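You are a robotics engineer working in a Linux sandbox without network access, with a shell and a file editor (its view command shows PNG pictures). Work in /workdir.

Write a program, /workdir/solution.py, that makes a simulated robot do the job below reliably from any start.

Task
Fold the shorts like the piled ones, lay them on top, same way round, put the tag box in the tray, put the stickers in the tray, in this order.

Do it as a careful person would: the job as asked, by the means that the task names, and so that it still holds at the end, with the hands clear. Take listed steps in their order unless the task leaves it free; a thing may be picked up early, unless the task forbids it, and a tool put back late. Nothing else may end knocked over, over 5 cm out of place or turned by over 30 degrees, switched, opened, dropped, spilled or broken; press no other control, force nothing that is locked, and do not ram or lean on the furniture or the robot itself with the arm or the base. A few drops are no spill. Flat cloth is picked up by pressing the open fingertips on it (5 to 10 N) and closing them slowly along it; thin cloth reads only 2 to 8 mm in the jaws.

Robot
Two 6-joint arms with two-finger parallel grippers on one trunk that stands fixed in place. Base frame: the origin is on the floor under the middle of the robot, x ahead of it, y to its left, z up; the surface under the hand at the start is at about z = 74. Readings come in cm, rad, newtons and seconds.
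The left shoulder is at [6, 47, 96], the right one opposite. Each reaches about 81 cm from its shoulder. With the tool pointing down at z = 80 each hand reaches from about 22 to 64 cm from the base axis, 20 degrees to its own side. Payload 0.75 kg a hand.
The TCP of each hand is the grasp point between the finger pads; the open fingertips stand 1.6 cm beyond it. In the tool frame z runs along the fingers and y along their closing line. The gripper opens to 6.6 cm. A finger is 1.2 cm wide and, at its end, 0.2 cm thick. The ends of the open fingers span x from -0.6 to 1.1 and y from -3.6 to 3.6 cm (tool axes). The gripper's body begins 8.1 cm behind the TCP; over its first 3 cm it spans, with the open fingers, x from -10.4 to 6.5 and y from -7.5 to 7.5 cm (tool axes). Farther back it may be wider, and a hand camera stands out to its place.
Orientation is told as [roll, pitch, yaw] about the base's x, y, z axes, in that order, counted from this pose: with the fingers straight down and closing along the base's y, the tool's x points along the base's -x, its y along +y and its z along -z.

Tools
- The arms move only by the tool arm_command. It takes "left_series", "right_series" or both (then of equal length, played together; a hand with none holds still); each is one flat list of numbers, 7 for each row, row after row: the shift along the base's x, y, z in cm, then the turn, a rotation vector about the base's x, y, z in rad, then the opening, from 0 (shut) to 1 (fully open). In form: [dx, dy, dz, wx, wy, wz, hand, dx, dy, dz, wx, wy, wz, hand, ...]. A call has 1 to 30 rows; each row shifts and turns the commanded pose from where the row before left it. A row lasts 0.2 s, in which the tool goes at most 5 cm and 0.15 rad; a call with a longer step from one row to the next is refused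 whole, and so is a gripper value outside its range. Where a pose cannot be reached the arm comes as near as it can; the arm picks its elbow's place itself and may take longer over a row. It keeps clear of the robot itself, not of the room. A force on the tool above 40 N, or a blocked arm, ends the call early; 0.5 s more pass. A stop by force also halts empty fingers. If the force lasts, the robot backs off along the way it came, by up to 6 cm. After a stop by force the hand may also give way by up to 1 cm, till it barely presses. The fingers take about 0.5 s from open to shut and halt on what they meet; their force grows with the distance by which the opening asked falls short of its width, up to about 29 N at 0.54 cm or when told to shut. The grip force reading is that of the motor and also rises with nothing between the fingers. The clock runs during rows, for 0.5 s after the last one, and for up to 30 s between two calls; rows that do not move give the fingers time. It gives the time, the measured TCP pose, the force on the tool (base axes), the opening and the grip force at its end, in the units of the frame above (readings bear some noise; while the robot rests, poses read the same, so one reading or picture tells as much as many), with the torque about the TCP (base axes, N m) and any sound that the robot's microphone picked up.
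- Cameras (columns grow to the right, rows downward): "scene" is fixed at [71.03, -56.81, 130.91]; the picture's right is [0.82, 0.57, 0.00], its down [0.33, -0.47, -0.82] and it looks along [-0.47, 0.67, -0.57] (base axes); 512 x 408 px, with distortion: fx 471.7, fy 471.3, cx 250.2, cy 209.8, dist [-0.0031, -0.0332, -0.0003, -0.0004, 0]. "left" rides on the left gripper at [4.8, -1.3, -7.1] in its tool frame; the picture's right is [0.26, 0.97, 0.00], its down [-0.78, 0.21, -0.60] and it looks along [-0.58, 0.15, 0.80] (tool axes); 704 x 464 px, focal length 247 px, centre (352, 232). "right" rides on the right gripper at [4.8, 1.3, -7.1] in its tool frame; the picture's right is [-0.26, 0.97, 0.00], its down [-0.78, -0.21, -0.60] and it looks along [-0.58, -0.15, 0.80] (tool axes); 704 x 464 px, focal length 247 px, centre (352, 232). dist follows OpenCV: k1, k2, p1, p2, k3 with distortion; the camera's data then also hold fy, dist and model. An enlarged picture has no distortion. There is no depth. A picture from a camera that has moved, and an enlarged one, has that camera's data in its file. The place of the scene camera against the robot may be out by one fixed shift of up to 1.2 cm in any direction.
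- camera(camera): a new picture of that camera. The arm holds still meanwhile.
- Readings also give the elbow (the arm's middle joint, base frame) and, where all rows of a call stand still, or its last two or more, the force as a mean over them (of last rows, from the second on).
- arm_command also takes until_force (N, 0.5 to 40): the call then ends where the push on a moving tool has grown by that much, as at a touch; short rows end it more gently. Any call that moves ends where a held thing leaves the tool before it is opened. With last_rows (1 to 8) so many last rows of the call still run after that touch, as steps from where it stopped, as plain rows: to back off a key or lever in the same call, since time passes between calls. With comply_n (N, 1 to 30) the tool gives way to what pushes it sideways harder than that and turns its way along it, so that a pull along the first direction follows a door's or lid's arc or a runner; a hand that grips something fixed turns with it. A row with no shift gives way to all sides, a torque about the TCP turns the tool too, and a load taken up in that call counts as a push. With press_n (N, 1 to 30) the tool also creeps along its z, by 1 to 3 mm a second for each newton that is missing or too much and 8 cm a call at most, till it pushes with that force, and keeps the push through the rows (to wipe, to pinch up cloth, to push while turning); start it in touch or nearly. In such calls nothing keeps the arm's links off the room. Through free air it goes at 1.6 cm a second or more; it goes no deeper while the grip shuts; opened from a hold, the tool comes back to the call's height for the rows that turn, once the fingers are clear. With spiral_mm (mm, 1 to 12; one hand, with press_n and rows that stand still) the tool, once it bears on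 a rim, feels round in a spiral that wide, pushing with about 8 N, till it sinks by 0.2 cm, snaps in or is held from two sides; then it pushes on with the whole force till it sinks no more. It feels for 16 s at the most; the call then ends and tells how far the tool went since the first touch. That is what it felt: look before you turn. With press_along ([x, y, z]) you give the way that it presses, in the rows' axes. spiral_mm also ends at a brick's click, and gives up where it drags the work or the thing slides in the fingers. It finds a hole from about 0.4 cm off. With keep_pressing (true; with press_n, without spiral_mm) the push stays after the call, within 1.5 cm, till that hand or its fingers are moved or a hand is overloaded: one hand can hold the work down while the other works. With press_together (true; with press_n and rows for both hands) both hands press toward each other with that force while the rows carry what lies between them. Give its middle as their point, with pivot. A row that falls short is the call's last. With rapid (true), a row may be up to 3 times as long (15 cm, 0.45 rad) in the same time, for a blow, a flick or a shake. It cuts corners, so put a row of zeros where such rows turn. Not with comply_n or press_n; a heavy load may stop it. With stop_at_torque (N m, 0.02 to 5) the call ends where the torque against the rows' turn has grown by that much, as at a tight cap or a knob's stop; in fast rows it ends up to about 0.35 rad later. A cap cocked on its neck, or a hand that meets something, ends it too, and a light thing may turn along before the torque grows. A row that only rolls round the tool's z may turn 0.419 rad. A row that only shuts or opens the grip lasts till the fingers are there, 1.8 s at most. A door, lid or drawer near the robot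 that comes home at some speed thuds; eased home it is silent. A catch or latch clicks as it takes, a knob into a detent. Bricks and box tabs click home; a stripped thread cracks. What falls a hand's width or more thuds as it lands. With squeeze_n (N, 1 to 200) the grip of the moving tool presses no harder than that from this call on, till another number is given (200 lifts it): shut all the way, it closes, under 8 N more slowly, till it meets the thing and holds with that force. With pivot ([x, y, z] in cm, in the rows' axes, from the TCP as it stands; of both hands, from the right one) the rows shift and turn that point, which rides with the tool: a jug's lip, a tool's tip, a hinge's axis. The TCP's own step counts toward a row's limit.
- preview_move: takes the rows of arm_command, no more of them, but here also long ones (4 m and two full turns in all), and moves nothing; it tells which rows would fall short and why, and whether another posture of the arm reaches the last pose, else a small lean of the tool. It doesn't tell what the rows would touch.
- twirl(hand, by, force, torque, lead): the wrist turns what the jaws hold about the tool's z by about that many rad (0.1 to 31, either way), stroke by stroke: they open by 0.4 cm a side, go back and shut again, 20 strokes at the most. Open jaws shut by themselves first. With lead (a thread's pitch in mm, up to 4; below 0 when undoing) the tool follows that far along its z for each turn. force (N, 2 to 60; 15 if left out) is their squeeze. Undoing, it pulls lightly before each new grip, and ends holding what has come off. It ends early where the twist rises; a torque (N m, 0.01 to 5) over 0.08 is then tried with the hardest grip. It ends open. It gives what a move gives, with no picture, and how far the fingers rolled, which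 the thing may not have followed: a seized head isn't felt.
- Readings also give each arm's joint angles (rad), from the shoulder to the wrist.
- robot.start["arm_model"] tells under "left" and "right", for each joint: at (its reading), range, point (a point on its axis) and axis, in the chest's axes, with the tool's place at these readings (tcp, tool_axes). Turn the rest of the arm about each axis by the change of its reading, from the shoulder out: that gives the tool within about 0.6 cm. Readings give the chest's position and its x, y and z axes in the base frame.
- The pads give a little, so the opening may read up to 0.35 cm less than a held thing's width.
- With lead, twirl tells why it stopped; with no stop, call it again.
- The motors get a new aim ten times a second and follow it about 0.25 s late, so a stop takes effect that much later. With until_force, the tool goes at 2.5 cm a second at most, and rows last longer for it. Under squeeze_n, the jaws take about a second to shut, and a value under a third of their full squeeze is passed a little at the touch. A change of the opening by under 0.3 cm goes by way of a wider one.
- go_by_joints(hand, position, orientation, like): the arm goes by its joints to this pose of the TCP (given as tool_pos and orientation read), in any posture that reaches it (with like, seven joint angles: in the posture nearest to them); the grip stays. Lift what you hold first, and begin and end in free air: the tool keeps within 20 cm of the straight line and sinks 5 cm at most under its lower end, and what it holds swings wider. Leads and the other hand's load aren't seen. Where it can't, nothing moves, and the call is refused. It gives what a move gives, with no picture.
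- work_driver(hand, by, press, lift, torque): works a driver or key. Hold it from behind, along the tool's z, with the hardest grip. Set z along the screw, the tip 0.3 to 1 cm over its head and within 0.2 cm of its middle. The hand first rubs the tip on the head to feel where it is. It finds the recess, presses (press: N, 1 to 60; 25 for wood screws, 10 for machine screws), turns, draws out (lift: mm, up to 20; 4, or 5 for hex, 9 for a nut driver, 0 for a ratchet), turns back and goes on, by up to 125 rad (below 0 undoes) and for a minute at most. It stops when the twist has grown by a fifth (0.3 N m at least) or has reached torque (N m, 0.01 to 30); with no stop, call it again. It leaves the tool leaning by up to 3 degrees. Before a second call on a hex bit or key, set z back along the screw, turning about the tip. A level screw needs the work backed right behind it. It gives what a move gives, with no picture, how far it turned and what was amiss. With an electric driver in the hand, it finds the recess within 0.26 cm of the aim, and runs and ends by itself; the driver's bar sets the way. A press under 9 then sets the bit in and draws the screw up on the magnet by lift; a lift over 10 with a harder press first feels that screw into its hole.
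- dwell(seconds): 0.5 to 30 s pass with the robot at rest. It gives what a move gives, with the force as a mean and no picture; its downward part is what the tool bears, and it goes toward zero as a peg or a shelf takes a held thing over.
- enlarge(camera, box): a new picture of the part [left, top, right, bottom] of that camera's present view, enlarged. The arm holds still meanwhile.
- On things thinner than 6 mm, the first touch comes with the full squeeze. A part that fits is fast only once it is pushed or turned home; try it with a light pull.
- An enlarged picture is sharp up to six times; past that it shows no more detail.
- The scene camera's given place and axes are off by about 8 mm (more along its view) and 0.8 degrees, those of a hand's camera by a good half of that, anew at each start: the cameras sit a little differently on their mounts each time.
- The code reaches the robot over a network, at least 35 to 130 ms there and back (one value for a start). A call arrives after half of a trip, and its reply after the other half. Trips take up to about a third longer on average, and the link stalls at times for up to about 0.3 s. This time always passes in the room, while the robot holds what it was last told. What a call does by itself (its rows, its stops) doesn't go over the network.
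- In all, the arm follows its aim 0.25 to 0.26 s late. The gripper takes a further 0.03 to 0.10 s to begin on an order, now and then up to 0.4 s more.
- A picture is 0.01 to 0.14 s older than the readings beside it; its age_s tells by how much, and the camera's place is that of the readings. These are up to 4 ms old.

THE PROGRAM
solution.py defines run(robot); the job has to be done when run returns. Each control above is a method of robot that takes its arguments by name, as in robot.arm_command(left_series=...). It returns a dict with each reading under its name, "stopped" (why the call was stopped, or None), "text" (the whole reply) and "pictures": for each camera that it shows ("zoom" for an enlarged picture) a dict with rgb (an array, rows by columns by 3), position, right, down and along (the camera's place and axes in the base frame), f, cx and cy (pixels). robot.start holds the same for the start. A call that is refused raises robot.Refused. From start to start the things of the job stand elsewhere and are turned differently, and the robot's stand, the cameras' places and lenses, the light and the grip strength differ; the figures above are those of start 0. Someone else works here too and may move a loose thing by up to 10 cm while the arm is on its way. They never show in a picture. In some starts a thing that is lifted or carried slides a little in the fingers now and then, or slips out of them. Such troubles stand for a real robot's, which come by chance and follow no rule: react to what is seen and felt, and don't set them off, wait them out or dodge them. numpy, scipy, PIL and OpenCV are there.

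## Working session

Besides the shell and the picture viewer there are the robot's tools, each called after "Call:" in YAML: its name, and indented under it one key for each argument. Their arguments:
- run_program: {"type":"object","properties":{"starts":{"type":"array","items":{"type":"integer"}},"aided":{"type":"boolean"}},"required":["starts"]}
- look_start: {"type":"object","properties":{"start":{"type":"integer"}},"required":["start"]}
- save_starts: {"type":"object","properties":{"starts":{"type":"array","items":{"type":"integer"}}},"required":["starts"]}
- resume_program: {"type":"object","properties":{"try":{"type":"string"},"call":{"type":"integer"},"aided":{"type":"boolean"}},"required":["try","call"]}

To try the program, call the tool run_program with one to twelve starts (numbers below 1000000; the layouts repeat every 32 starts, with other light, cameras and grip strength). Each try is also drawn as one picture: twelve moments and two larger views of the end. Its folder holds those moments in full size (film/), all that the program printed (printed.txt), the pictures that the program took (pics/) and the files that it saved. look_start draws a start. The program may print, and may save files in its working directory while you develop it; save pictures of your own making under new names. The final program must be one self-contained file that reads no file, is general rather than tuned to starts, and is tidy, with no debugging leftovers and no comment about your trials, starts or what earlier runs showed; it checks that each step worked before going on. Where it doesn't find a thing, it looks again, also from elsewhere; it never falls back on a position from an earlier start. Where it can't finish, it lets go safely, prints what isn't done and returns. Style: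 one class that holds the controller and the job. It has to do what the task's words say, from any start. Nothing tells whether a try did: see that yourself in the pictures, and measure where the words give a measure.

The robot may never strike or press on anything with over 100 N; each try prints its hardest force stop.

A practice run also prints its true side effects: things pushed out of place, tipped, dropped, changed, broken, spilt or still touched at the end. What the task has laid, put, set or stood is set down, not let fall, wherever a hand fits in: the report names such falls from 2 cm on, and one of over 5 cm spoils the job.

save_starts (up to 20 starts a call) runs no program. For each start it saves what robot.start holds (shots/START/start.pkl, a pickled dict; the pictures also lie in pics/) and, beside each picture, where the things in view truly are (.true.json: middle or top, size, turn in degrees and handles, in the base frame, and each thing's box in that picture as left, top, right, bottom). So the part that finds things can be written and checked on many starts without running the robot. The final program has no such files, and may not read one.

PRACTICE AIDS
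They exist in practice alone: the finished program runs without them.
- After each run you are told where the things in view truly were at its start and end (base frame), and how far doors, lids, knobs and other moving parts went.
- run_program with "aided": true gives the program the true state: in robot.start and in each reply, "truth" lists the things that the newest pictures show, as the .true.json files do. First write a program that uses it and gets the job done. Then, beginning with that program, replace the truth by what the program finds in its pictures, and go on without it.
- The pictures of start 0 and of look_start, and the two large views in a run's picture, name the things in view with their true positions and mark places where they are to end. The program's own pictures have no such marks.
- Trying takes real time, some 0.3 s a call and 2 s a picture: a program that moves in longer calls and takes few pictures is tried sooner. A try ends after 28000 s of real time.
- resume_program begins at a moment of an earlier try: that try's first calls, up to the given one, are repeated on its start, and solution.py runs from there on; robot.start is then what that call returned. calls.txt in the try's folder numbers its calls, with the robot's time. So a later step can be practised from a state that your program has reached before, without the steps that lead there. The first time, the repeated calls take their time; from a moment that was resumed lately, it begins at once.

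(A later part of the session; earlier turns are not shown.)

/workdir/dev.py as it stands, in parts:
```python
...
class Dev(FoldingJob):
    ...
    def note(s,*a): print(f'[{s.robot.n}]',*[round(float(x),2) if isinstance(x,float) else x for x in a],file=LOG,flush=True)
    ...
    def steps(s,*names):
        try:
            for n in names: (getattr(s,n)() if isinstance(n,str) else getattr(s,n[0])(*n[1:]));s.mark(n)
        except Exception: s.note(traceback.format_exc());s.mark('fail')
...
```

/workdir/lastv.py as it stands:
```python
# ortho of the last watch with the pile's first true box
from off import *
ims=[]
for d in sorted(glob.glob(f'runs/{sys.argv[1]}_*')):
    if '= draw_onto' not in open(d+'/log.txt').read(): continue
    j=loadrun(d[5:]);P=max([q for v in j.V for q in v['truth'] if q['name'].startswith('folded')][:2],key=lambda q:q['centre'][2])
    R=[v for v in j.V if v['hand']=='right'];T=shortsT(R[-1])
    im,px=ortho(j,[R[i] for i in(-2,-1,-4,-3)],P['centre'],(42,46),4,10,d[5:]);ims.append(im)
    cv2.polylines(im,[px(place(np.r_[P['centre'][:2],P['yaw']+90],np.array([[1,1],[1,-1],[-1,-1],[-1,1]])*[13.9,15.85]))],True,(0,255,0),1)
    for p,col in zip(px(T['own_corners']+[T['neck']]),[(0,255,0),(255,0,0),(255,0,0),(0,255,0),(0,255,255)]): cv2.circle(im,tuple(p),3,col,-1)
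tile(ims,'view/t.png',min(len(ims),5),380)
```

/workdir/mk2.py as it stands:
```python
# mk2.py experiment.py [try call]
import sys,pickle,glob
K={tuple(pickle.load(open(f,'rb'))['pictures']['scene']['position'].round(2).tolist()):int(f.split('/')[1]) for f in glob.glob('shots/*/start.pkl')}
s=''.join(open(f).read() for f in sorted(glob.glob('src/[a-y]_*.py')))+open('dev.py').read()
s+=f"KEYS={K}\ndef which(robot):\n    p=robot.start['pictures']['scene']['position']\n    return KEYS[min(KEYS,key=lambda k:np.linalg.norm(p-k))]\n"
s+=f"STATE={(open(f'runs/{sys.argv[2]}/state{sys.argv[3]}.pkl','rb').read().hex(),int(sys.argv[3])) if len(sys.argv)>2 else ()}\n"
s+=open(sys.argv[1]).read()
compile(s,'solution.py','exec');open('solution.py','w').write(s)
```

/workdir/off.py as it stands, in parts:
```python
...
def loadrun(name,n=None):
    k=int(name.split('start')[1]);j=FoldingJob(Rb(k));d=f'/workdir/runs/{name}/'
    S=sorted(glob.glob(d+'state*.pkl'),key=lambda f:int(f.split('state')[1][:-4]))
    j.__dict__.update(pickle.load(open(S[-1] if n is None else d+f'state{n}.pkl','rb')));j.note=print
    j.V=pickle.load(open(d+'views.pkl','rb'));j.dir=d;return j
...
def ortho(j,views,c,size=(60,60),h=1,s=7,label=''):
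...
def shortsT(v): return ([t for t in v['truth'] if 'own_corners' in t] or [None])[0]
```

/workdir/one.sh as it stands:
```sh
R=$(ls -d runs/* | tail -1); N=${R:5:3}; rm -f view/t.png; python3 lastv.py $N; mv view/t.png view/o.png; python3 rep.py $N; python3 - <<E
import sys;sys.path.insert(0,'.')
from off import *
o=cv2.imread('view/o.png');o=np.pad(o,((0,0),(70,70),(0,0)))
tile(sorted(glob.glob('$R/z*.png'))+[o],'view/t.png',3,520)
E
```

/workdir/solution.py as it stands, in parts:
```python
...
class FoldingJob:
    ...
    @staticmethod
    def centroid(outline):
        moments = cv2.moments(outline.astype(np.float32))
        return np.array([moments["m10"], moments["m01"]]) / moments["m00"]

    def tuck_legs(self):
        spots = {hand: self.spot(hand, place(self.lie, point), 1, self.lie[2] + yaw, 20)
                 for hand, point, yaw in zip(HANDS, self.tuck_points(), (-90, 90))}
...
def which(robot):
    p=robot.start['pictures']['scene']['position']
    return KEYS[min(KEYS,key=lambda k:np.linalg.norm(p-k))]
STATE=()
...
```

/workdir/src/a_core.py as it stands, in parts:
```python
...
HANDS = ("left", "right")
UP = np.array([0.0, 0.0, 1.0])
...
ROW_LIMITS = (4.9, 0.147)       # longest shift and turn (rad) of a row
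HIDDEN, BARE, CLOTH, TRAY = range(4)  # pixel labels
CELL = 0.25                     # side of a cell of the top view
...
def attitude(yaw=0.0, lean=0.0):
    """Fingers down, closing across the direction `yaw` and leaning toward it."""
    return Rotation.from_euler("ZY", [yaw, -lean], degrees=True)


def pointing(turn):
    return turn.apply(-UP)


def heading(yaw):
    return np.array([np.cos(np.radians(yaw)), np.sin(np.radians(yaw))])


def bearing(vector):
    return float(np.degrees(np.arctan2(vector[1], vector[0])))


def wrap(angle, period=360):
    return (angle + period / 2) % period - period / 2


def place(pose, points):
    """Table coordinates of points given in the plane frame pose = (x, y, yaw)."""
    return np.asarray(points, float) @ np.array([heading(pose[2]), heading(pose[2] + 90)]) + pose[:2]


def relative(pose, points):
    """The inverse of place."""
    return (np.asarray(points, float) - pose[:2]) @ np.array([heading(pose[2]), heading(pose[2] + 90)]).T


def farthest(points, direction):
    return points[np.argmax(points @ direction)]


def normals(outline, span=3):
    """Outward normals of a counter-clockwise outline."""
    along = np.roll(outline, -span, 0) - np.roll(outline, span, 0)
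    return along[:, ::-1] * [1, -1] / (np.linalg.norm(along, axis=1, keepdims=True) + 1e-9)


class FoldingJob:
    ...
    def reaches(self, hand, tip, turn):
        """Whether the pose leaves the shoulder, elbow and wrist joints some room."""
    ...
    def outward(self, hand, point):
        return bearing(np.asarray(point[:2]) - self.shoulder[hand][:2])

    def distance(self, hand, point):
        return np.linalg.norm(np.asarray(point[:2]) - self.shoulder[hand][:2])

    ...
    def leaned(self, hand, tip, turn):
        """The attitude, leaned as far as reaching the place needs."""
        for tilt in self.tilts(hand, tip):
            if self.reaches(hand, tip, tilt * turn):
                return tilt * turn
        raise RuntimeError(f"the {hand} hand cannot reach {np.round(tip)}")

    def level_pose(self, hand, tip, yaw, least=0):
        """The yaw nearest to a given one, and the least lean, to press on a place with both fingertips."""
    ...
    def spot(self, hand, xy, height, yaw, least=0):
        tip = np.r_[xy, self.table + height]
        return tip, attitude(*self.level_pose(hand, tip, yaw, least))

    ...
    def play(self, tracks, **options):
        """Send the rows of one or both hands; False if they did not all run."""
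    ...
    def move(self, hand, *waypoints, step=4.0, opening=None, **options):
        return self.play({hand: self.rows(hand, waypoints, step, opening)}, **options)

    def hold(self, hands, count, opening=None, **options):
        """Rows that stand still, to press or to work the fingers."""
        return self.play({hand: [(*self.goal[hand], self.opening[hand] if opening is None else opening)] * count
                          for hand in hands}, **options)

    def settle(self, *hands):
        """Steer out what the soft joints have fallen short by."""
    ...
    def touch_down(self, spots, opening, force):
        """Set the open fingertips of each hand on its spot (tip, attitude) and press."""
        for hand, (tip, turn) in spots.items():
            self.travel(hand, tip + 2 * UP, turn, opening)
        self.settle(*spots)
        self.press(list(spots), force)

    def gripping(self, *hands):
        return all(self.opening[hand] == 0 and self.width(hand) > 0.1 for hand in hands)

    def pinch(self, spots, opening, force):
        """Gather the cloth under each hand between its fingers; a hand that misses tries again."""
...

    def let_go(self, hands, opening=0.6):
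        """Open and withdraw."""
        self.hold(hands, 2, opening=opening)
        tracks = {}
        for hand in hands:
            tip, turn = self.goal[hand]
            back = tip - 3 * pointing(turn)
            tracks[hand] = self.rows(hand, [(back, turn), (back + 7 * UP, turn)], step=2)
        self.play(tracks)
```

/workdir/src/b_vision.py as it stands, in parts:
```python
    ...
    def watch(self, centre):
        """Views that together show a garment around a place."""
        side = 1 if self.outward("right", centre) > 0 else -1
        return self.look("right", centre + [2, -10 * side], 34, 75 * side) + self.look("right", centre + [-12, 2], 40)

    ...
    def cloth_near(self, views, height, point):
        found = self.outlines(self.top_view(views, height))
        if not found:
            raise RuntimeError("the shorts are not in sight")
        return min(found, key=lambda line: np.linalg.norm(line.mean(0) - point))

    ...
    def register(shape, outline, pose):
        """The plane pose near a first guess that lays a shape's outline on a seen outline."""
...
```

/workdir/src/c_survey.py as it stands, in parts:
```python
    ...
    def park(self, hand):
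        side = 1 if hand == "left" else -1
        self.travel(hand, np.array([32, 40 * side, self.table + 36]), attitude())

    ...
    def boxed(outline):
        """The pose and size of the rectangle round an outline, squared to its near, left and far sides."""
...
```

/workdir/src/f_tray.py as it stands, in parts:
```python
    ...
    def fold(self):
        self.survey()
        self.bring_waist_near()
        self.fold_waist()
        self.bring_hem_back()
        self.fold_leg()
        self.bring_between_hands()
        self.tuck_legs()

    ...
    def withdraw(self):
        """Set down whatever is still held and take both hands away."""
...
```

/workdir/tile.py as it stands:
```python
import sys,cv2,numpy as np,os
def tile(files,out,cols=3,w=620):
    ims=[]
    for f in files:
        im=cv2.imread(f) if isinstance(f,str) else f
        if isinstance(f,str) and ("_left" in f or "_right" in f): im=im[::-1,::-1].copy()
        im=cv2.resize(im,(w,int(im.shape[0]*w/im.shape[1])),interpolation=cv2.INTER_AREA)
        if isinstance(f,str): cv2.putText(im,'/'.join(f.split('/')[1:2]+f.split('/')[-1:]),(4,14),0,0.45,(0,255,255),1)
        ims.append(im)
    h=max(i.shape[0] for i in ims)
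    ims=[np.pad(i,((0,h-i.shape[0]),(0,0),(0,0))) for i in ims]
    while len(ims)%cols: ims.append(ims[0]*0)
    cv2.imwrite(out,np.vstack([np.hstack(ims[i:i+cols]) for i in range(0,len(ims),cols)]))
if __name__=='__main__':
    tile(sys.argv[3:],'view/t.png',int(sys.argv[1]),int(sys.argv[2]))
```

```bash
cd /workdir && cat > bstat.py <<'E'
from off import *
import re
np.set_printoptions(precision=1)
rows=[]
for d in sorted(sum([glob.glob(f'runs/{r}*') for r in sys.argv[1:]],[])):
    L=open(d+'/log.txt').read();M={m[1]:int(m[0]) for m in re.findall(r'\[(\d+)\] ===== (\S+)',L)}
    if 'fold_leg' not in M: continue
    j=loadrun(d[5:],M['bring_waist_near']);T=lambda n:[shortsT(v) for v in j.V if v['n']<=M[n] and shortsT(v)][-1]
    def ws(a,b): return [float(m[1]) for m in re.findall(r'\[(\d+)\]   \. r tip.* w (\S+)',L) if M[a]<int(m[0])<=M[b] and 0.05<float(m[1])<1.5]
    C0=np.array(T('bring_waist_near')['own_corners']);C1=np.array(T('fold_waist')['own_corners']);t=T('fold_leg');C=np.array(t['own_corners'])
    fr=np.r_[0,0,bearing(C[2]-C[1])-13.9];c=relative(fr,C[:,:2])
    aim=place(j.lie,[j.length-2.5,j.waist_width-1.2])
    rows.append(((c[3]-c[2])[1]-j.P.get('bv',1.2 if '024' in d else 1.6),d[5:],'aim-corner',aim-C0[3,:2],'r',round(j.distance('right',aim)),'out',round(j.outward('right',aim)),'w',ws('bring_waist_near','fold_waist')[1:4],'B1',(C1[3]-C1[2]),'moved',C1[2,:2]-C0[2,:2],'| A',c[0]-c[1],ws('bring_hem_back','fold_leg')[1:3]))
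for r in sorted(rows): print(round(r[0],1),*r[1:])
E
python3 bstat.py 024 027
```

```text
-4.5 027_start26 aim-corner [-2.7 -1.3] r 70 out 23 w [0.45, 0.42, 0.42] B1 [-0.8  0.3  2. ] moved [1.5 2.2] | A [1.5 1.8] [1.01, 0.32]
-4.2 024_start30 aim-corner [-3.6 -1.5] r 69 out 23 w [0.48, 0.44, 0.46] B1 [-0.2 -0.7  2.5] moved [1.1 0.6] | A [-0.5 -0.7] [1.01, 0.88]
-3.7 024_start16 aim-corner [-2.9 -1.2] r 67 out 29 w [0.53, 0.46, 0.48] B1 [-0.6 -0.2  2.2] moved [1.4 1.5] | A [ 0.3 -0.6] [0.37, 0.33]
-3.5 027_start23 aim-corner [-2.4 -1.7] r 70 out 42 w [0.69, 0.59, 0.59] B1 [0.  0.9 1.6] moved [0.  1.3] | A [0.9 2.8] [0.92, 0.2]
-3.5 024_start21 aim-corner [-3.3 -0.5] r 70 out 43 w [0.27, 0.27, 0.27] B1 [-0.2  1.3  1.6] moved [0.3 0.2] | A [0.9 2. ] [0.35, 0.31]
-3.2 027_start15 aim-corner [-3.2 -1.2] r 69 out 23 w [0.55, 0.44, 0.44] B1 [-0.7  0.6  2.1] moved [1.3 0.8] | A [0.9 2. ] [0.41, 0.33]
-3.2 024_start14 aim-corner [-2.  -1.1] r 70 out 23 w [0.52, 0.44, 0.44] B1 [-0.8  0.6  1.9] moved [0.6 0.3] | A [0.4 0.5] [1.04, 0.3]
-3.2 024_start2 aim-corner [-2.8 -0.9] r 70 out 42 w [0.24, 0.22, 0.22] B1 [-0.4  1.6  1.6] moved [0.2 1.4] | A [-0.3  1.6] [0.31, 0.29]
-3.2 027_start27 aim-corner [-3.2 -0. ] r 71 out 37 w [0.39, 0.36, 0.36] B1 [-0.8 -0.6  2.1] moved [0.7 0.6] | A [1.7 1.8] [0.24, 0.21]
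-2.8 027_start24 aim-corner [-2.5  0.8] r 71 out 28 w [0.36, 0.36, 0.36] B1 [-1.3  0.2  2.1] moved [ 1.4 -0.4] | A [-0.   0.7] [0.3, 0.3]
-2.1 027_start17 aim-corner [-3.3 -1.1] r 71 out 27 w [0.32, 0.32, 0.32] B1 [-0.2  1.9  1.6] moved [ 1.4 -0.2] | A [1.5 1.2] [0.87, 0.82]
-1.2 027_start11 aim-corner [-2.9  0.1] r 70 out 36 w [0.25, 0.25, 0.25] B1 [-1.1  1.9  1.8] moved [ 0.6 -0.9] | A [-0.2  0.9] [0.29, 0.25]
-1.1 024_start0 aim-corner [-2.8  0.4] r 70 out 37 w [0.29, 0.29, 0.29] B1 [-0.8  1.1  1.4] moved [ 0.4 -0.7] | A [-0.6  1.1] [0.29, 0.37]
-1.1 024_start28 aim-corner [-3.3 -0.3] r 70 out 41 w [0.28, 0.28, 0.28] B1 [-1.1  1.6  1.5] moved [ 1.3 -0.8] | A [2.7 2.4] [0.36, 0.34]
-0.9 024_start1 aim-corner [-3.4  0.1] r 70 out 32 w [0.31, 0.31, 0.31] B1 [-0.4  1.4  1.6] moved [-0.1 -1. ] | A [0.1 1. ] [0.28, 0.31]
-0.9 024_start3 aim-corner [-3.   0.7] r 70 out 37 w [0.31, 0.28, 0.28] B1 [-0.8  0.9  1.5] moved [ 0.1 -1. ] | A [0.1 1.1] [0.34, 0.31]
-0.6 024_start6 aim-corner [-3.3 -0.9] r 71 out 31 w [0.31, 0.31, 0.31] B1 [-1.   1.3  1.6] moved [ 1.  -0.1] | A [0.5 0.4] [0.22, 0.2]
-0.6 027_start20 aim-corner [-3.5 -0. ] r 70 out 36 w [0.3, 0.28, 0.28] B1 [-0.8  2.2  1.5] moved [ 1.  -0.8] | A [0.6 1.1] [0.22, 0.2]
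-0.5 027_start25 aim-corner [-3.5 -0.1] r 70 out 31 w [0.39, 0.34, 0.34] B1 [-0.8  1.9  1.6] moved [ 0.3 -0.9] | A [1.5 2.1] [0.21, 0.18]
-0.3 027_start19 aim-corner [-3.5 -0.2] r 70 out 32 w [0.38, 0.33, 0.34] B1 [-0.8  1.1  0.9] moved [ 0.  -1.4] | A [3.3 4.4] [0.33, 0.2]
-0.3 027_start31 aim-corner [-3.8  0.8] r 71 out 32 w [0.3, 0.3, 0.3] B1 [0.1 2.5 1.6] moved [ 1.6 -0.7] | A [1.6 1.3] [0.25, 0.21]
-0.1 027_start29 aim-corner [-3.2  0. ] r 70 out 32 w [0.31, 0.31, 0.31] B1 [-0.4  2.3  1.7] moved [ 0.4 -1.6] | A [1.8 2.5] [0.21, 0.18]
```

```bash
cd /workdir && for k in 11 20 24 19 25 27 23; do echo "$k $(grep -E "\] half " runs/027_start$k/log.txt | tail -1| sed 's/\] \[.*\] A/] A/' | cut -c1-70) $(grep -E "folded half" runs/027_start$k/log.txt | head -1 | cut -c1-90)"; done; python3 - <<'E'
from off import *
import re
ims=[]
for k in (11,20,24,19,25,23):
    L=open(f'runs/027_start{k}/log.txt').read();n=int(re.search(r'\[(\d+)\] ===== bring_between',L)[1])
    j=loadrun(f'027_start{k}',n);R=[v for v in j.V if v['n']<=n][-4:]
    im,px=ortho(j,[R[i] for i in(2,3,0,1)],place(j.lie,[23,-16]),(56,38),1.2,8,str(k));ims.append(im)
tile(ims,'view/t.png',6,300)
E
```

```text
11 [108] half [ 26.9 -21.    0. ] A [51.5  1.8] [127] folded half [ 23.9 -25.7   5.1] [-1.  -0.7 -0.2  0.2  0.8]
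20 [107] half [ 26.9 -20.7  -1. ] A [50.5  1.1] [129] folded half [ 24.3 -24.6   4.1] [-0.6 -0.5 -0.1  0.3  0.7]
24 [108] half [ 27.  -31.7   1.6] A [51.  -9.4] [131] folded half [ 24.7 -36.    5.3] [-1.  -0.8  0.2 31.1 33.5]
19 [110] half [ 30.1 -25.6  -1. ] A [60.5 -1.7] [132] folded half [ 27.3 -28.5   2.2] [-0.8 -0.5 -0.1  0.3  0.6]
25 [106] half [ 29.7 -26.1  -0.5] A [52.7 -4.6] [126] folded half [ 28.3 -27.8   1.4] [-0.6 -0.5 -0.1  0.4  0.8]
27 [109] half [ 29.8 -20.3  -0.5] A [52.5 -0.9] [129] folded half [ 29.4 -21.2  -0.9] [-1.  -0.8 -0.3  0.4  0.9]
23 [109] half [ 30.7 -14.9  -1.9] A [53.5  4.9] [130] folded half [ 30.  -15.9  -3.2] [-1.3 -0.7 -0.2  0.4  1.2]
```

View /workdir/view/t.png

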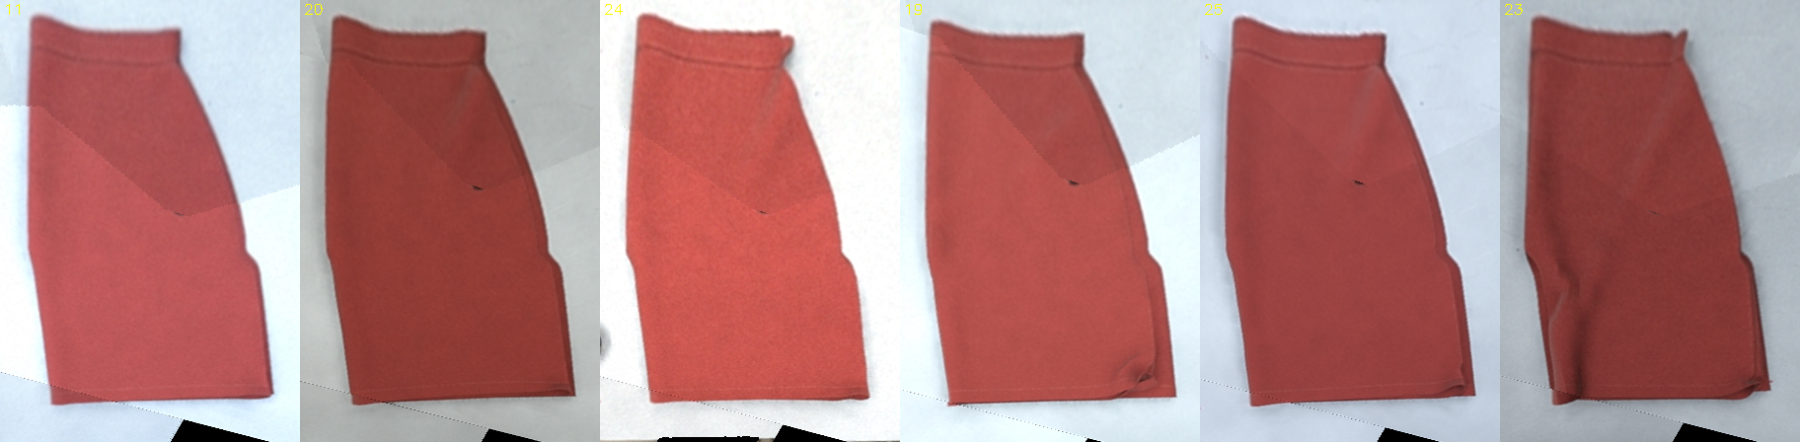

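```bash
cd /workdir && cp -r src src_v27 && cat > src/d_fold.py <<'E'
    # ------------------------------------------------------------------ folding

    def observe(self, point, height):
        """Look at a point of the shorts' frame for their outline, where it lies free on the table."""
        centre = place(self.lie, point)
        outline = self.cloth_near(self.watch(centre), height, centre)
        free = (np.abs(relative(self.pile, outline)) > self.pile_size / 2 + 2.5).any(1)
        if self.lie[0] < self.first_lie[0] - 1:
            free &= outline[:, 0] > self.first_lie[0] + 2
        if free.sum() < 100:
            raise RuntimeError("the shorts are not in sight")
        return outline[free]

    def slide(self, target, point, height, force=4, lead=0.0):
        """Press on a point of the shorts' frame and draw them whole to a pose, turning `lead` beyond it."""
        ends = [np.r_[place(frame, point), self.table + height] for frame in (self.lie, target)]
        outward = self.outward("right", max(ends, key=lambda tip: self.distance("right", tip)))
        yaws = outward + np.array([-0.5, 0.5]) * wrap(target[2] + lead - self.lie[2])
        lean = max(self.level_pose("right", tip, yaw)[1] for tip, yaw in zip(ends, yaws))
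        self.touch_down({"right": (ends[0], attitude(yaws[0], lean))}, 1, force)
        wanted = self.pose("right")[0] + ends[1] - ends[0]
        for _ in range(3):
            lacking = (wanted - self.pose("right")[0]) * [1, 1, 0]
            if np.linalg.norm(lacking) < 0.3:
                break
            self.move("right", (self.goal["right"][0] + lacking, attitude(yaws[1], lean)), step=1.5,
                      press_n=force, press_along=[0, 0, -1])
        self.let_go(["right"], 1, back=0)
        self.lie = target

    def turn_over(self, corner, yaw, end, crease, arc):
        """Pinch a corner, carry it over a crease of that direction and lay it down; False if it slipped."""
        start = np.r_[corner, self.table + 0.5]
        yaw, lean = self.level_pose("right", start, yaw)
        self.pinch({"right": (start, attitude(yaw, lean))}, 0.65, 6)
        start, turn = self.goal["right"]
        end, end_turn = self.spot("right", end, 2, 2 * crease - yaw)
        swing = (end_turn * turn.inv()).as_rotvec()
        way = [(start + (end - start) * (1 - np.cos(angle)) / 2 + np.array(arc) * np.sin(angle),
                Rotation.from_rotvec(swing * angle / np.pi) * turn) for angle in np.linspace(0, np.pi, 21)[1:]]
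        self.move("right", *way, step=3)
        self.settle("right")
        return self.gripping("right")

    def bring_waist_near(self, corner):
        target = self.lie.copy()
        while self.distance("right", place(target, corner)) > 70.5:
            target[0] -= 0.5
        if target[0] < self.lie[0] - 0.6:
            self.slide(target, [0.56 * self.length, 0], 0.4)
        self.lie = self.register(self.shape, self.observe([0.6 * self.length, 0], 0.5), self.lie)[0]
        self.note("near", target, self.lie)

    def find_right_half(self):
        """Follow the shorts by their lower half; gives the outline in their frame."""
        outline = self.observe([0.55 * self.length, -5], 0.5)
        own = relative(self.lie, outline)
        lower = (own[:, 1] < -8) & ((own[:, 0] < self.length - 8) | (own[:, 1] > 5 - self.waist_width))
        self.lie = self.register(self.shape, outline[lower], self.lie)[0]
        self.note("half", self.lie, "A", farthest(outline, heading(self.lie[2] + 90)))
        return relative(self.lie, outline)

    def fold_waist(self):
        """Lay the left end of the waistband on the right one."""
        corner = [self.length - 2.5, self.waist_width - 1.2]
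        for _ in range(3):
            self.bring_waist_near(corner)
            self.turn_over(place(self.lie, corner), self.lie[2] + 25,
                           place(self.lie, [self.length - self.P.get("bu", 0.5), self.P.get("bv", 1.9) - self.waist_width]), self.lie[2], (-2, 0, 14))
            self.let_go(["right"])
            own = self.find_right_half()
            self.loose_corner = farthest(own, [0, 1])
            if own[own[:, 0] > self.length - 4, 1].max() < 5:
                return
        raise RuntimeError("the waistband did not stay folded")

    def make_room_for_leg(self):
        """Draw the hem back onto the table and away from the pile, keeping the loose corner in reach."""
        target = np.r_[max(self.first_lie[0] - 2, NEAREST), self.first_lie[1] + 5, 0]
        while self.distance("right", place(target, self.loose_corner)) > 72 and target[1] > self.first_lie[1]:
            target[1] -= 0.5
        self.slide(target, [0.6 * self.length, -7], 1)
        self.loose_corner = farthest(self.find_right_half(), [0, 1])

    def find_half(self):
        """Follow the shorts once folded lengthwise; gives how far their outline sticks out."""
        outline = self.observe(self.centroid(self.half_shape), 1.2)
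        self.lie, misses = self.register(self.half_shape, outline, self.lie)
        self.note("folded half", self.lie, np.percentile(misses, [0, 5, 50, 95, 100]))
        return misses.max()

    def fold_leg(self):
        """Lay the left leg on the right one and stroke its corner out with the inner finger."""
        self.make_room_for_leg()
        end_edge = bearing([self.length, self.hem_width - self.waist_width])
        for _ in range(3):
            edge = bearing([self.length, -self.waist_width] - self.loose_corner)
            corner = place(self.lie, place(np.r_[self.loose_corner, edge], [0.8, -1.2]))
            if self.turn_over(corner, 15, place(self.lie, [1.5, -self.hem_width]),
                              self.lie[2] + (edge + end_edge) / 2, (0, 0, 11)):
                self.hold(["right"], 2, opening=0.5)
                tip, turn = self.goal["right"]
                self.move("right", (tip + np.r_[3.5 * heading(self.lie[2] - 120), 0], turn), step=1)
            self.let_go(["right"], 0.5)
            if self.find_half() < 4:
                return
            self.loose_corner = farthest(self.find_right_half(), [0, 1])
            if self.loose_corner[1] < 8:
                break
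        raise RuntimeError("the legs do not lie on each other")

    def tuck_points(self):
        """Where the hands take the cross fold, which leaves the top as long as the pile."""
        line = self.length - self.pile_size[0] + self.P.get("fold", 0.5)
        edge = self.half_shape[np.abs(self.half_shape[:, 0] - line) < 1, 1].min()
        skew = self.P.get("skew", 0.15)
        return [line - skew, -5], [line + skew, edge + 5]

    def bring_between_hands(self):
        target = np.r_[self.first_lie[0] + 2, min(self.first_lie[1] + self.hem_width - 2, 5), 0]
        while self.distance("left", place(target, self.tuck_points()[0])) > 69:
            target[0] -= 0.5
        for _ in range(3):
            self.slide(target, self.centroid(self.half_shape) + [1.2, 0], 1)
            self.find_half()
            if all(self.distance(hand, place(self.lie, point)) < 71.5 for hand, point in zip(HANDS, self.tuck_points())):
                return
        raise RuntimeError("the shorts did not come within reach of both hands")

    def carry_fold(self, spots, *way):
        """Take both hands from their spots through steps (ahead, up); False if one lost the cloth."""
        shifts = [np.r_[ahead * heading(self.lie[2]), up] for ahead, up in way]
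        self.play({hand: [(tip + shift, self.leaned(hand, tip + shift, turn), 0) for shift in shifts]
                   for hand, (tip, turn) in spots.items()})
        return self.gripping(*HANDS)

    def tuck_legs(self):
        """Lift the shorts by the cross fold till the legs hang, then lay the top down over them."""
        for _ in range(3):
            self.bring_between_hands()
            spots = {hand: self.spot(hand, place(self.lie, point), 1, self.lie[2] + yaw, 20)
                     for hand, point, yaw in zip(HANDS, self.tuck_points(), (-90, 90))}
            self.pinch(spots, 1, 8)
            end = max(self.first_lie[0], NEAREST) + 1 - spots["left"][0][0]
            way = np.vstack([np.linspace((0, 0), (end + 22, 25), 18)[1:], np.linspace((end + 22, 25), (end + 19, 18), 5)[1:],
                             np.linspace((end + 19, 18), (end, 1.5), 17)[1:]])
            if self.carry_fold(spots, *way[:4]):
                break
            self.carry_fold(spots, *way[2::-1])
            self.let_go(HANDS, 0.7)
            self.park("left")
            self.find_half()
        else:
            raise RuntimeError("the cross fold slipped from the fingers")
        self.carry_fold(spots, *way[4:])
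        self.let_go(HANDS, 0.7)
        self.park("left")
        middle = (spots["left"][0] + spots["right"][0])[:2] / 2
        self.lie = np.r_[middle + (end + self.pile_size[0] / 2) * heading(self.lie[2]), self.lie[2]]
        self.measure_packet()

    def measure_packet(self):
        """The folded shorts' frame is the one in which the pile's outline fits theirs."""
        outline = self.observe([0, 0], 1.5)
        self.lie = self.register(self.pile_shape, outline, self.boxed(outline)[0])[0]
        self.packet_shape = relative(self.lie, outline)
        self.note("packet", self.lie, np.ptp(self.packet_shape, axis=0))
        if np.abs(np.ptp(self.packet_shape, axis=0) - self.pile_size).max() > 6:
            raise RuntimeError("the shorts did not fold to the size of the piled ones")

E
cat > src/e_stack.py <<'E'
    # ------------------------------------------------------------------ stacking

    def find_pile(self):
        """Look whether the pile still lies where it did."""
        outline = self.cloth_near(self.watch(self.pile[:2]), self.pile_height - 0.5, self.pile[:2])
        apart = (np.abs(relative(self.lie, outline)) > self.pile_size / 2 + 4).any(1)
        pose, misses = self.register(self.pile_shape, outline[apart], self.pile)
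        self.note("pile again", self.pile, pose, np.percentile(misses, [0, 10, 50, 90, 100]))
        if np.median(np.abs(misses)) > 1:
            raise RuntimeError("the pile was not found again")
        self.pile = pose

    def balance_point(self):
        """The point of the packet at which a pull does not turn it."""
        return self.centroid(self.packet_shape) - [1, 0]

    def shift_packet(self, ahead, aside):
        """Slide the packet to a place in the pile's frame, pressing as near to its middle as the hand reaches."""
        target = np.r_[place(self.pile, [ahead, aside]), self.pile[2]]
        middle = self.balance_point()
        lever = max(0, *(self.distance("right", place(pose, middle)) - 71.5 for pose in (self.lie, target)))
        lag = 0.08 * lever ** 2 * np.clip(relative(self.lie, target[:2])[1] / 30, -1, 1)
        self.slide(target, middle - lever * heading(self.outward("right", target) - target[2]), 1.2, 6, lag)
        self.lie = self.register(self.packet_shape, self.observe([0, 0], 1.5), target)[0]
        self.note("shift", target, lever, lag, "got", self.lie - target)

    def bring_behind_pile(self):
        ahead = self.pile_size[0] / 2 - self.packet_shape[:, 0].min() + self.P.get("gap", 3)
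        self.shift_packet(ahead, self.pile_size[1] + 3)
        self.measure_packet()
        self.find_pile()
        for _ in range(3):
            self.shift_packet(ahead, 0)
            if np.abs(relative(self.pile, self.lie[:2]) - [ahead, 0]).max() < 3 and abs(self.lie[2] - self.pile[2]) < 7:
                return
        raise RuntimeError("the folded shorts could not be lined up with the pile")

    def draw_onto_pile(self):
        """Lift the packet by the middle of its cross fold and draw it over the pile, toward the robot."""
        seat = np.r_[place(self.pile, self.P.get("seat", [0, -0.4])), self.pile[2]]
        middle = self.balance_point()
        point = np.array([self.packet_shape[:, 0].min() + self.P.get("inside", 2.5), middle[1]])
        for _ in range(3):
            way = point - relative(seat, place(self.lie, point))
            point[1] = middle[1] + (point[0] - middle[0]) * way[1] / way[0]
        start = np.r_[place(self.lie, point), self.table + 1.2]
        yaw, lean = self.level_pose("right", start, self.lie[2] + self.P.get("dyaw", -90))
        self.note("draw", point, yaw, lean)
        self.pinch({"right": (start, attitude(yaw, lean))}, self.P.get("dopen", 0.8), 8)
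        start, turn = self.goal["right"]
        end, end_turn = self.spot("right", place(seat, point), self.pile_height + 1.8, yaw + seat[2] - self.lie[2])
        way = [(np.r_[(start + (end - start) * part)[:2], self.table + 10], attitude_there)
               for part, attitude_there in ((0.03, turn), (0.3, end_turn), (0.8, end_turn))]
        self.move("right", *way, (end, end_turn), step=1.2)
        self.settle("right")
        self.let_go(["right"], self.P.get("dlet", 0.8))
        self.lie = seat
        self.check_stack()

    def check_stack(self):
        own = relative(self.pile, self.cloth_near(self.watch(self.pile[:2]), self.pile_height + 1, self.pile[:2]))
        self.note("stack", np.r_[own.max(0), -own.min(0)] - np.tile(self.pile_size / 2, 2))

E
python3 - <<'E'
p='/workdir/src/a_core.py';s=open(p).read()
s=s.replace('''    def let_go(self, hands, opening=0.6):
        """Open and withdraw."""''','''    def let_go(self, hands, opening=0.6, back=3.0):
        """Open, draw back along the fingers and rise."""''')
s=s.replace('''            back = tip - 3 * pointing(turn)
            tracks[hand] = self.rows(hand, [(back, turn), (back + 7 * UP, turn)], step=2)''','''            free = tip - back * pointing(turn)
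            tracks[hand] = self.rows(hand, [(free, turn), (free + 7 * UP, turn)], step=2)''')
s=s.replace('''HIDDEN, BARE,''','''NEAREST = 27.0                  # least x at which a low hand is clear of the robot's bench
HIDDEN, BARE,''',1)
open(p,'w').write(s)
p='/workdir/src/f_tray.py';s=open(p).read()
for n in('bring_waist_near','bring_hem_back','bring_between_hands'): s=s.replace(f'        self.{n}()\n','')
open(p,'w').write(s)
E
cat > x3.py <<'E'
def run(robot):
    j=Dev(robot);k=which(robot)
    j.P={}.get(k,{})
    j.steps('survey','fold_waist','fold_leg','tuck_legs','bring_behind_pile','draw_onto_pile','show')
E
cat > x4.py <<'E'
def run(robot):
    j=Dev(robot,*STATE);j.P=dict()
    j.lie=j.packet
    j.steps('measure_packet','bring_behind_pile','draw_onto_pile','show')
E
python3 mk2.py x4.py 018_start8 138
```

```text
(no output)
```

Call:
resume_program:
  try: "018_start8"
  call: 138
  aided: true

```text
start 8: the program ran to its end; ended at 227 s after 8 calls; force stops 0; side effects: none; picture: runs/028_start8/film.png
truly, at the start (base frame, cm): red shorts middle [43.8, -33.0, 74.3], its own corners (two of the hem, then the upper outer ends) [[20.0, -1.3, 74.6], [20.0, -64.7, 74.6], [68.0, -52.8, 74.7], [67.9, -13.5, 75.1]], the middle of its top edge [68.0, -33.0, 74.2], 100% lying open; tag box middle [28.0, 23.1, 75.4], turned 15.0 degrees; order tray top [43.0, 11.0, 74.4], turned -90.0 degrees; stickers middle [24.3, 9.8, 75.3], turned -157.0 degrees; tray middle [43.0, 11.0, 76.0], turned -90.0 degrees
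truly, at the end (base frame, cm): red shorts middle [37.4, -17.5, 74.9], its own corners (two of the hem, then the upper outer ends) [[37.4, -31.4, 74.1], [42.2, -36.6, 74.1], [53.8, -25.0, 74.6], [51.5, -22.8, 76.5]], the middle of its top edge [54.4, -5.3, 74.9], 33% lying open; tag box middle [28.0, 23.1, 75.4], turned 15.0 degrees; order tray top [43.0, 11.0, 74.4], turned -90.0 degrees; stickers middle [24.3, 9.8, 75.3], turned -157.0 degrees
```

```bash
cd /workdir && R=$(ls -d runs/* | tail -1); grep -E "packet|shift|pile again|draw \[|stack|Error|STOP" $R/log.txt | cut -c1-160; bash one.sh
```

```text
[146] packet [ 38.7 -19.4  -8.2] [28.8 31.9]
[146] ===== measure_packet 227.0
    self.shift_packet(ahead, self.pile_size[1] + 3)
  File "solution.py", line 733, in shift_packet
    return self.centroid(self.packet_shape) - [1, 0]
AttributeError: 'Dev' object has no attribute 'centroid'
start8 {}
    ! AttributeError: 'Dev' object has no attribute 'centroid'Traceback (most recent call last):
  File "/workdir/lastv.py", line 11, in <module>
    tile(ims,'view/t.png',min(len(ims),5),380)
    ~~~~^^^^^^^^^^^^^^^^^^^^^^^^^^^^^^^^^^^^^^
  File "/workdir/tile.py", line 10, in tile
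    h=max(i.shape[0] for i in ims)
ValueError: max() iterable argument is empty
mv: cannot stat 'view/t.png': No such file or directory
```

View /workdir/view/t.png

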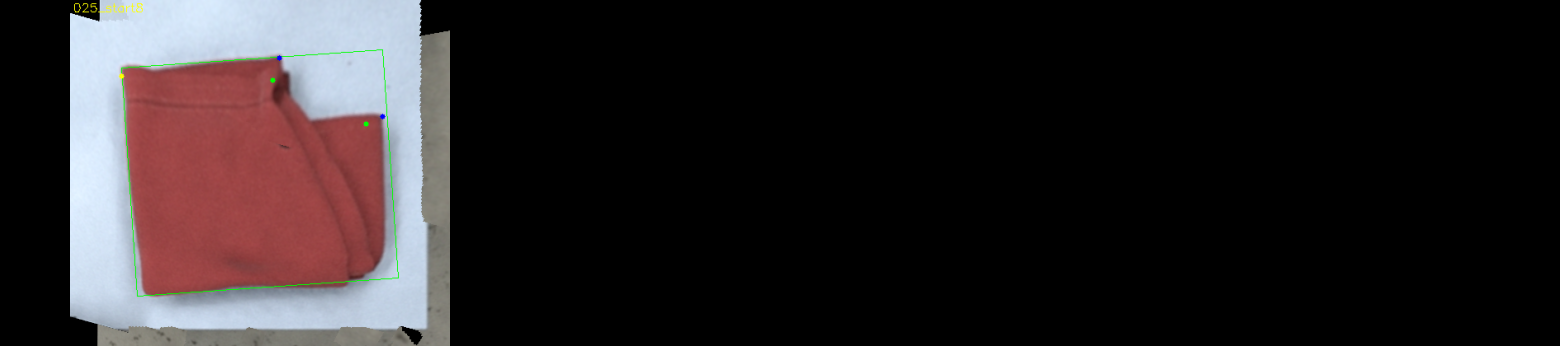

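```bash
cd /workdir && python3 - <<'E'
p='src/a_core.py';s=open(p).read()
s=s.replace('''def normals(''','''def centroid(outline):
    moments = cv2.moments(outline.astype(np.float32))
    return np.array([moments["m10"], moments["m01"]]) / moments["m00"]


def normals(''');open(p,'w').write(s)
s=open('mk2.py').read()
s+='''
import re
used=set(re.findall(r'self\\.(\\w+)',s));have=set(re.findall(r'def (\\w+)',s))|{n for l in s.split('\\n') if ' = ' in l for n in re.findall(r'self\\.(\\w+)',l.split(' = ')[0])}
print('undefined:',used-have-{'P'})
'''
open('mk2.py','w').write(s)
E
sed -i 's/self\.centroid(/centroid(/g' src/*.py; python3 mk2.py x4.py 018_start8 138; python3 -m pyflakes solution.py 2>&1 | head -5
```

```text
undefined: set()
python3.13: No module named pyflakes
```

Call:
resume_program:
  try: "018_start8"
  call: 138
  aided: true

```text
start 8: the program ran to its end; ended at 341 s after 83 calls; force stops 0; side effects: none; picture: runs/029_start8/film.png
truly, at the start (base frame, cm): red shorts middle [43.8, -33.0, 74.3], its own corners (two of the hem, then the upper outer ends) [[20.0, -1.3, 74.6], [20.0, -64.7, 74.6], [68.0, -52.8, 74.7], [67.9, -13.5, 75.1]], the middle of its top edge [68.0, -33.0, 74.2], 100% lying open; tag box middle [28.0, 23.1, 75.4], turned 15.0 degrees; order tray top [43.0, 11.0, 74.4], turned -90.0 degrees; stickers middle [24.3, 9.8, 75.3], turned -157.0 degrees; tray middle [43.0, 11.0, 76.0], turned -90.0 degrees
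truly, at the end (base frame, cm): red shorts middle [33.1, -81.4, 78.1], its own corners (two of the hem, then the upper outer ends) [[41.0, -97.1, 77.3], [42.2, -98.7, 77.5], [49.4, -86.3, 77.7], [47.1, -84.7, 79.5]], the middle of its top edge [47.3, -66.9, 78.0], 32% lying open; tag box middle [28.0, 23.1, 75.4], turned 15.0 degrees; order tray top [43.0, 11.0, 74.4], turned -90.0 degrees; stickers middle [24.3, 9.8, 75.3], turned -157.0 degrees
```

```bash
cd /workdir && R=$(ls -d runs/* | tail -1); grep -E "packet|shift|pile again|draw \[|stack|Error|STOP" $R/log.txt | cut -c1-160; bash one.sh
```

```text
[146] packet [ 38.7 -19.5  -8.3] [28.9 31.9]
[146] ===== measure_packet 226.6
[161] shift [ 63.6 -48.4   2.9] 0 -0.0 got [-0.4  0.3  0.3]
[169] packet [ 63.2 -48.2   3.8] [28.8 31.3]
[177] pile again [ 35.3 -82.2   2.9] [ 35.3 -82.4   3. ] [0.1 0.2 0.3 0.5 0.7]
[195] shift [ 65.3 -80.8   3. ] 0 -0.0 got [-0.3  0.2  1.4]
[195] draw [-11.2   1.1] -85.61 0
[216] stack [0.4 0.3 1.  1.6]
start8 {} 
    hem [4.7 -14.6] [5.8 -16.2] waist [13.8 -4.4] [11.6 -2.6] neck [13.1 15.1] fold [-13.6 14.2] [-13. -13.4] OUT far/left/near/right [-0.1 -0.7 -0.3 0.4] h 3.5 0.32
```

View /workdir/view/t.png

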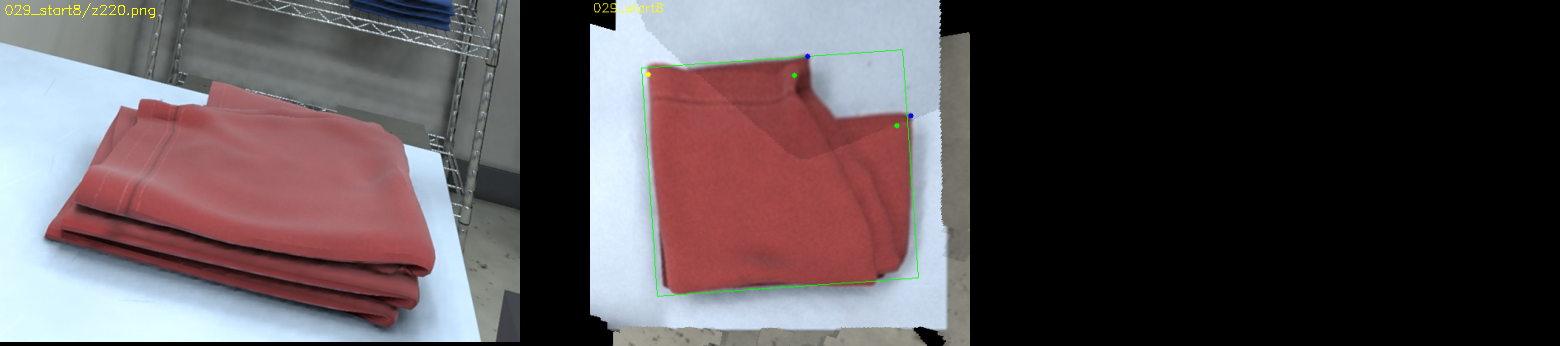

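```bash
cd /workdir && python3 mk2.py x3.py
```

```text
undefined: set()
```

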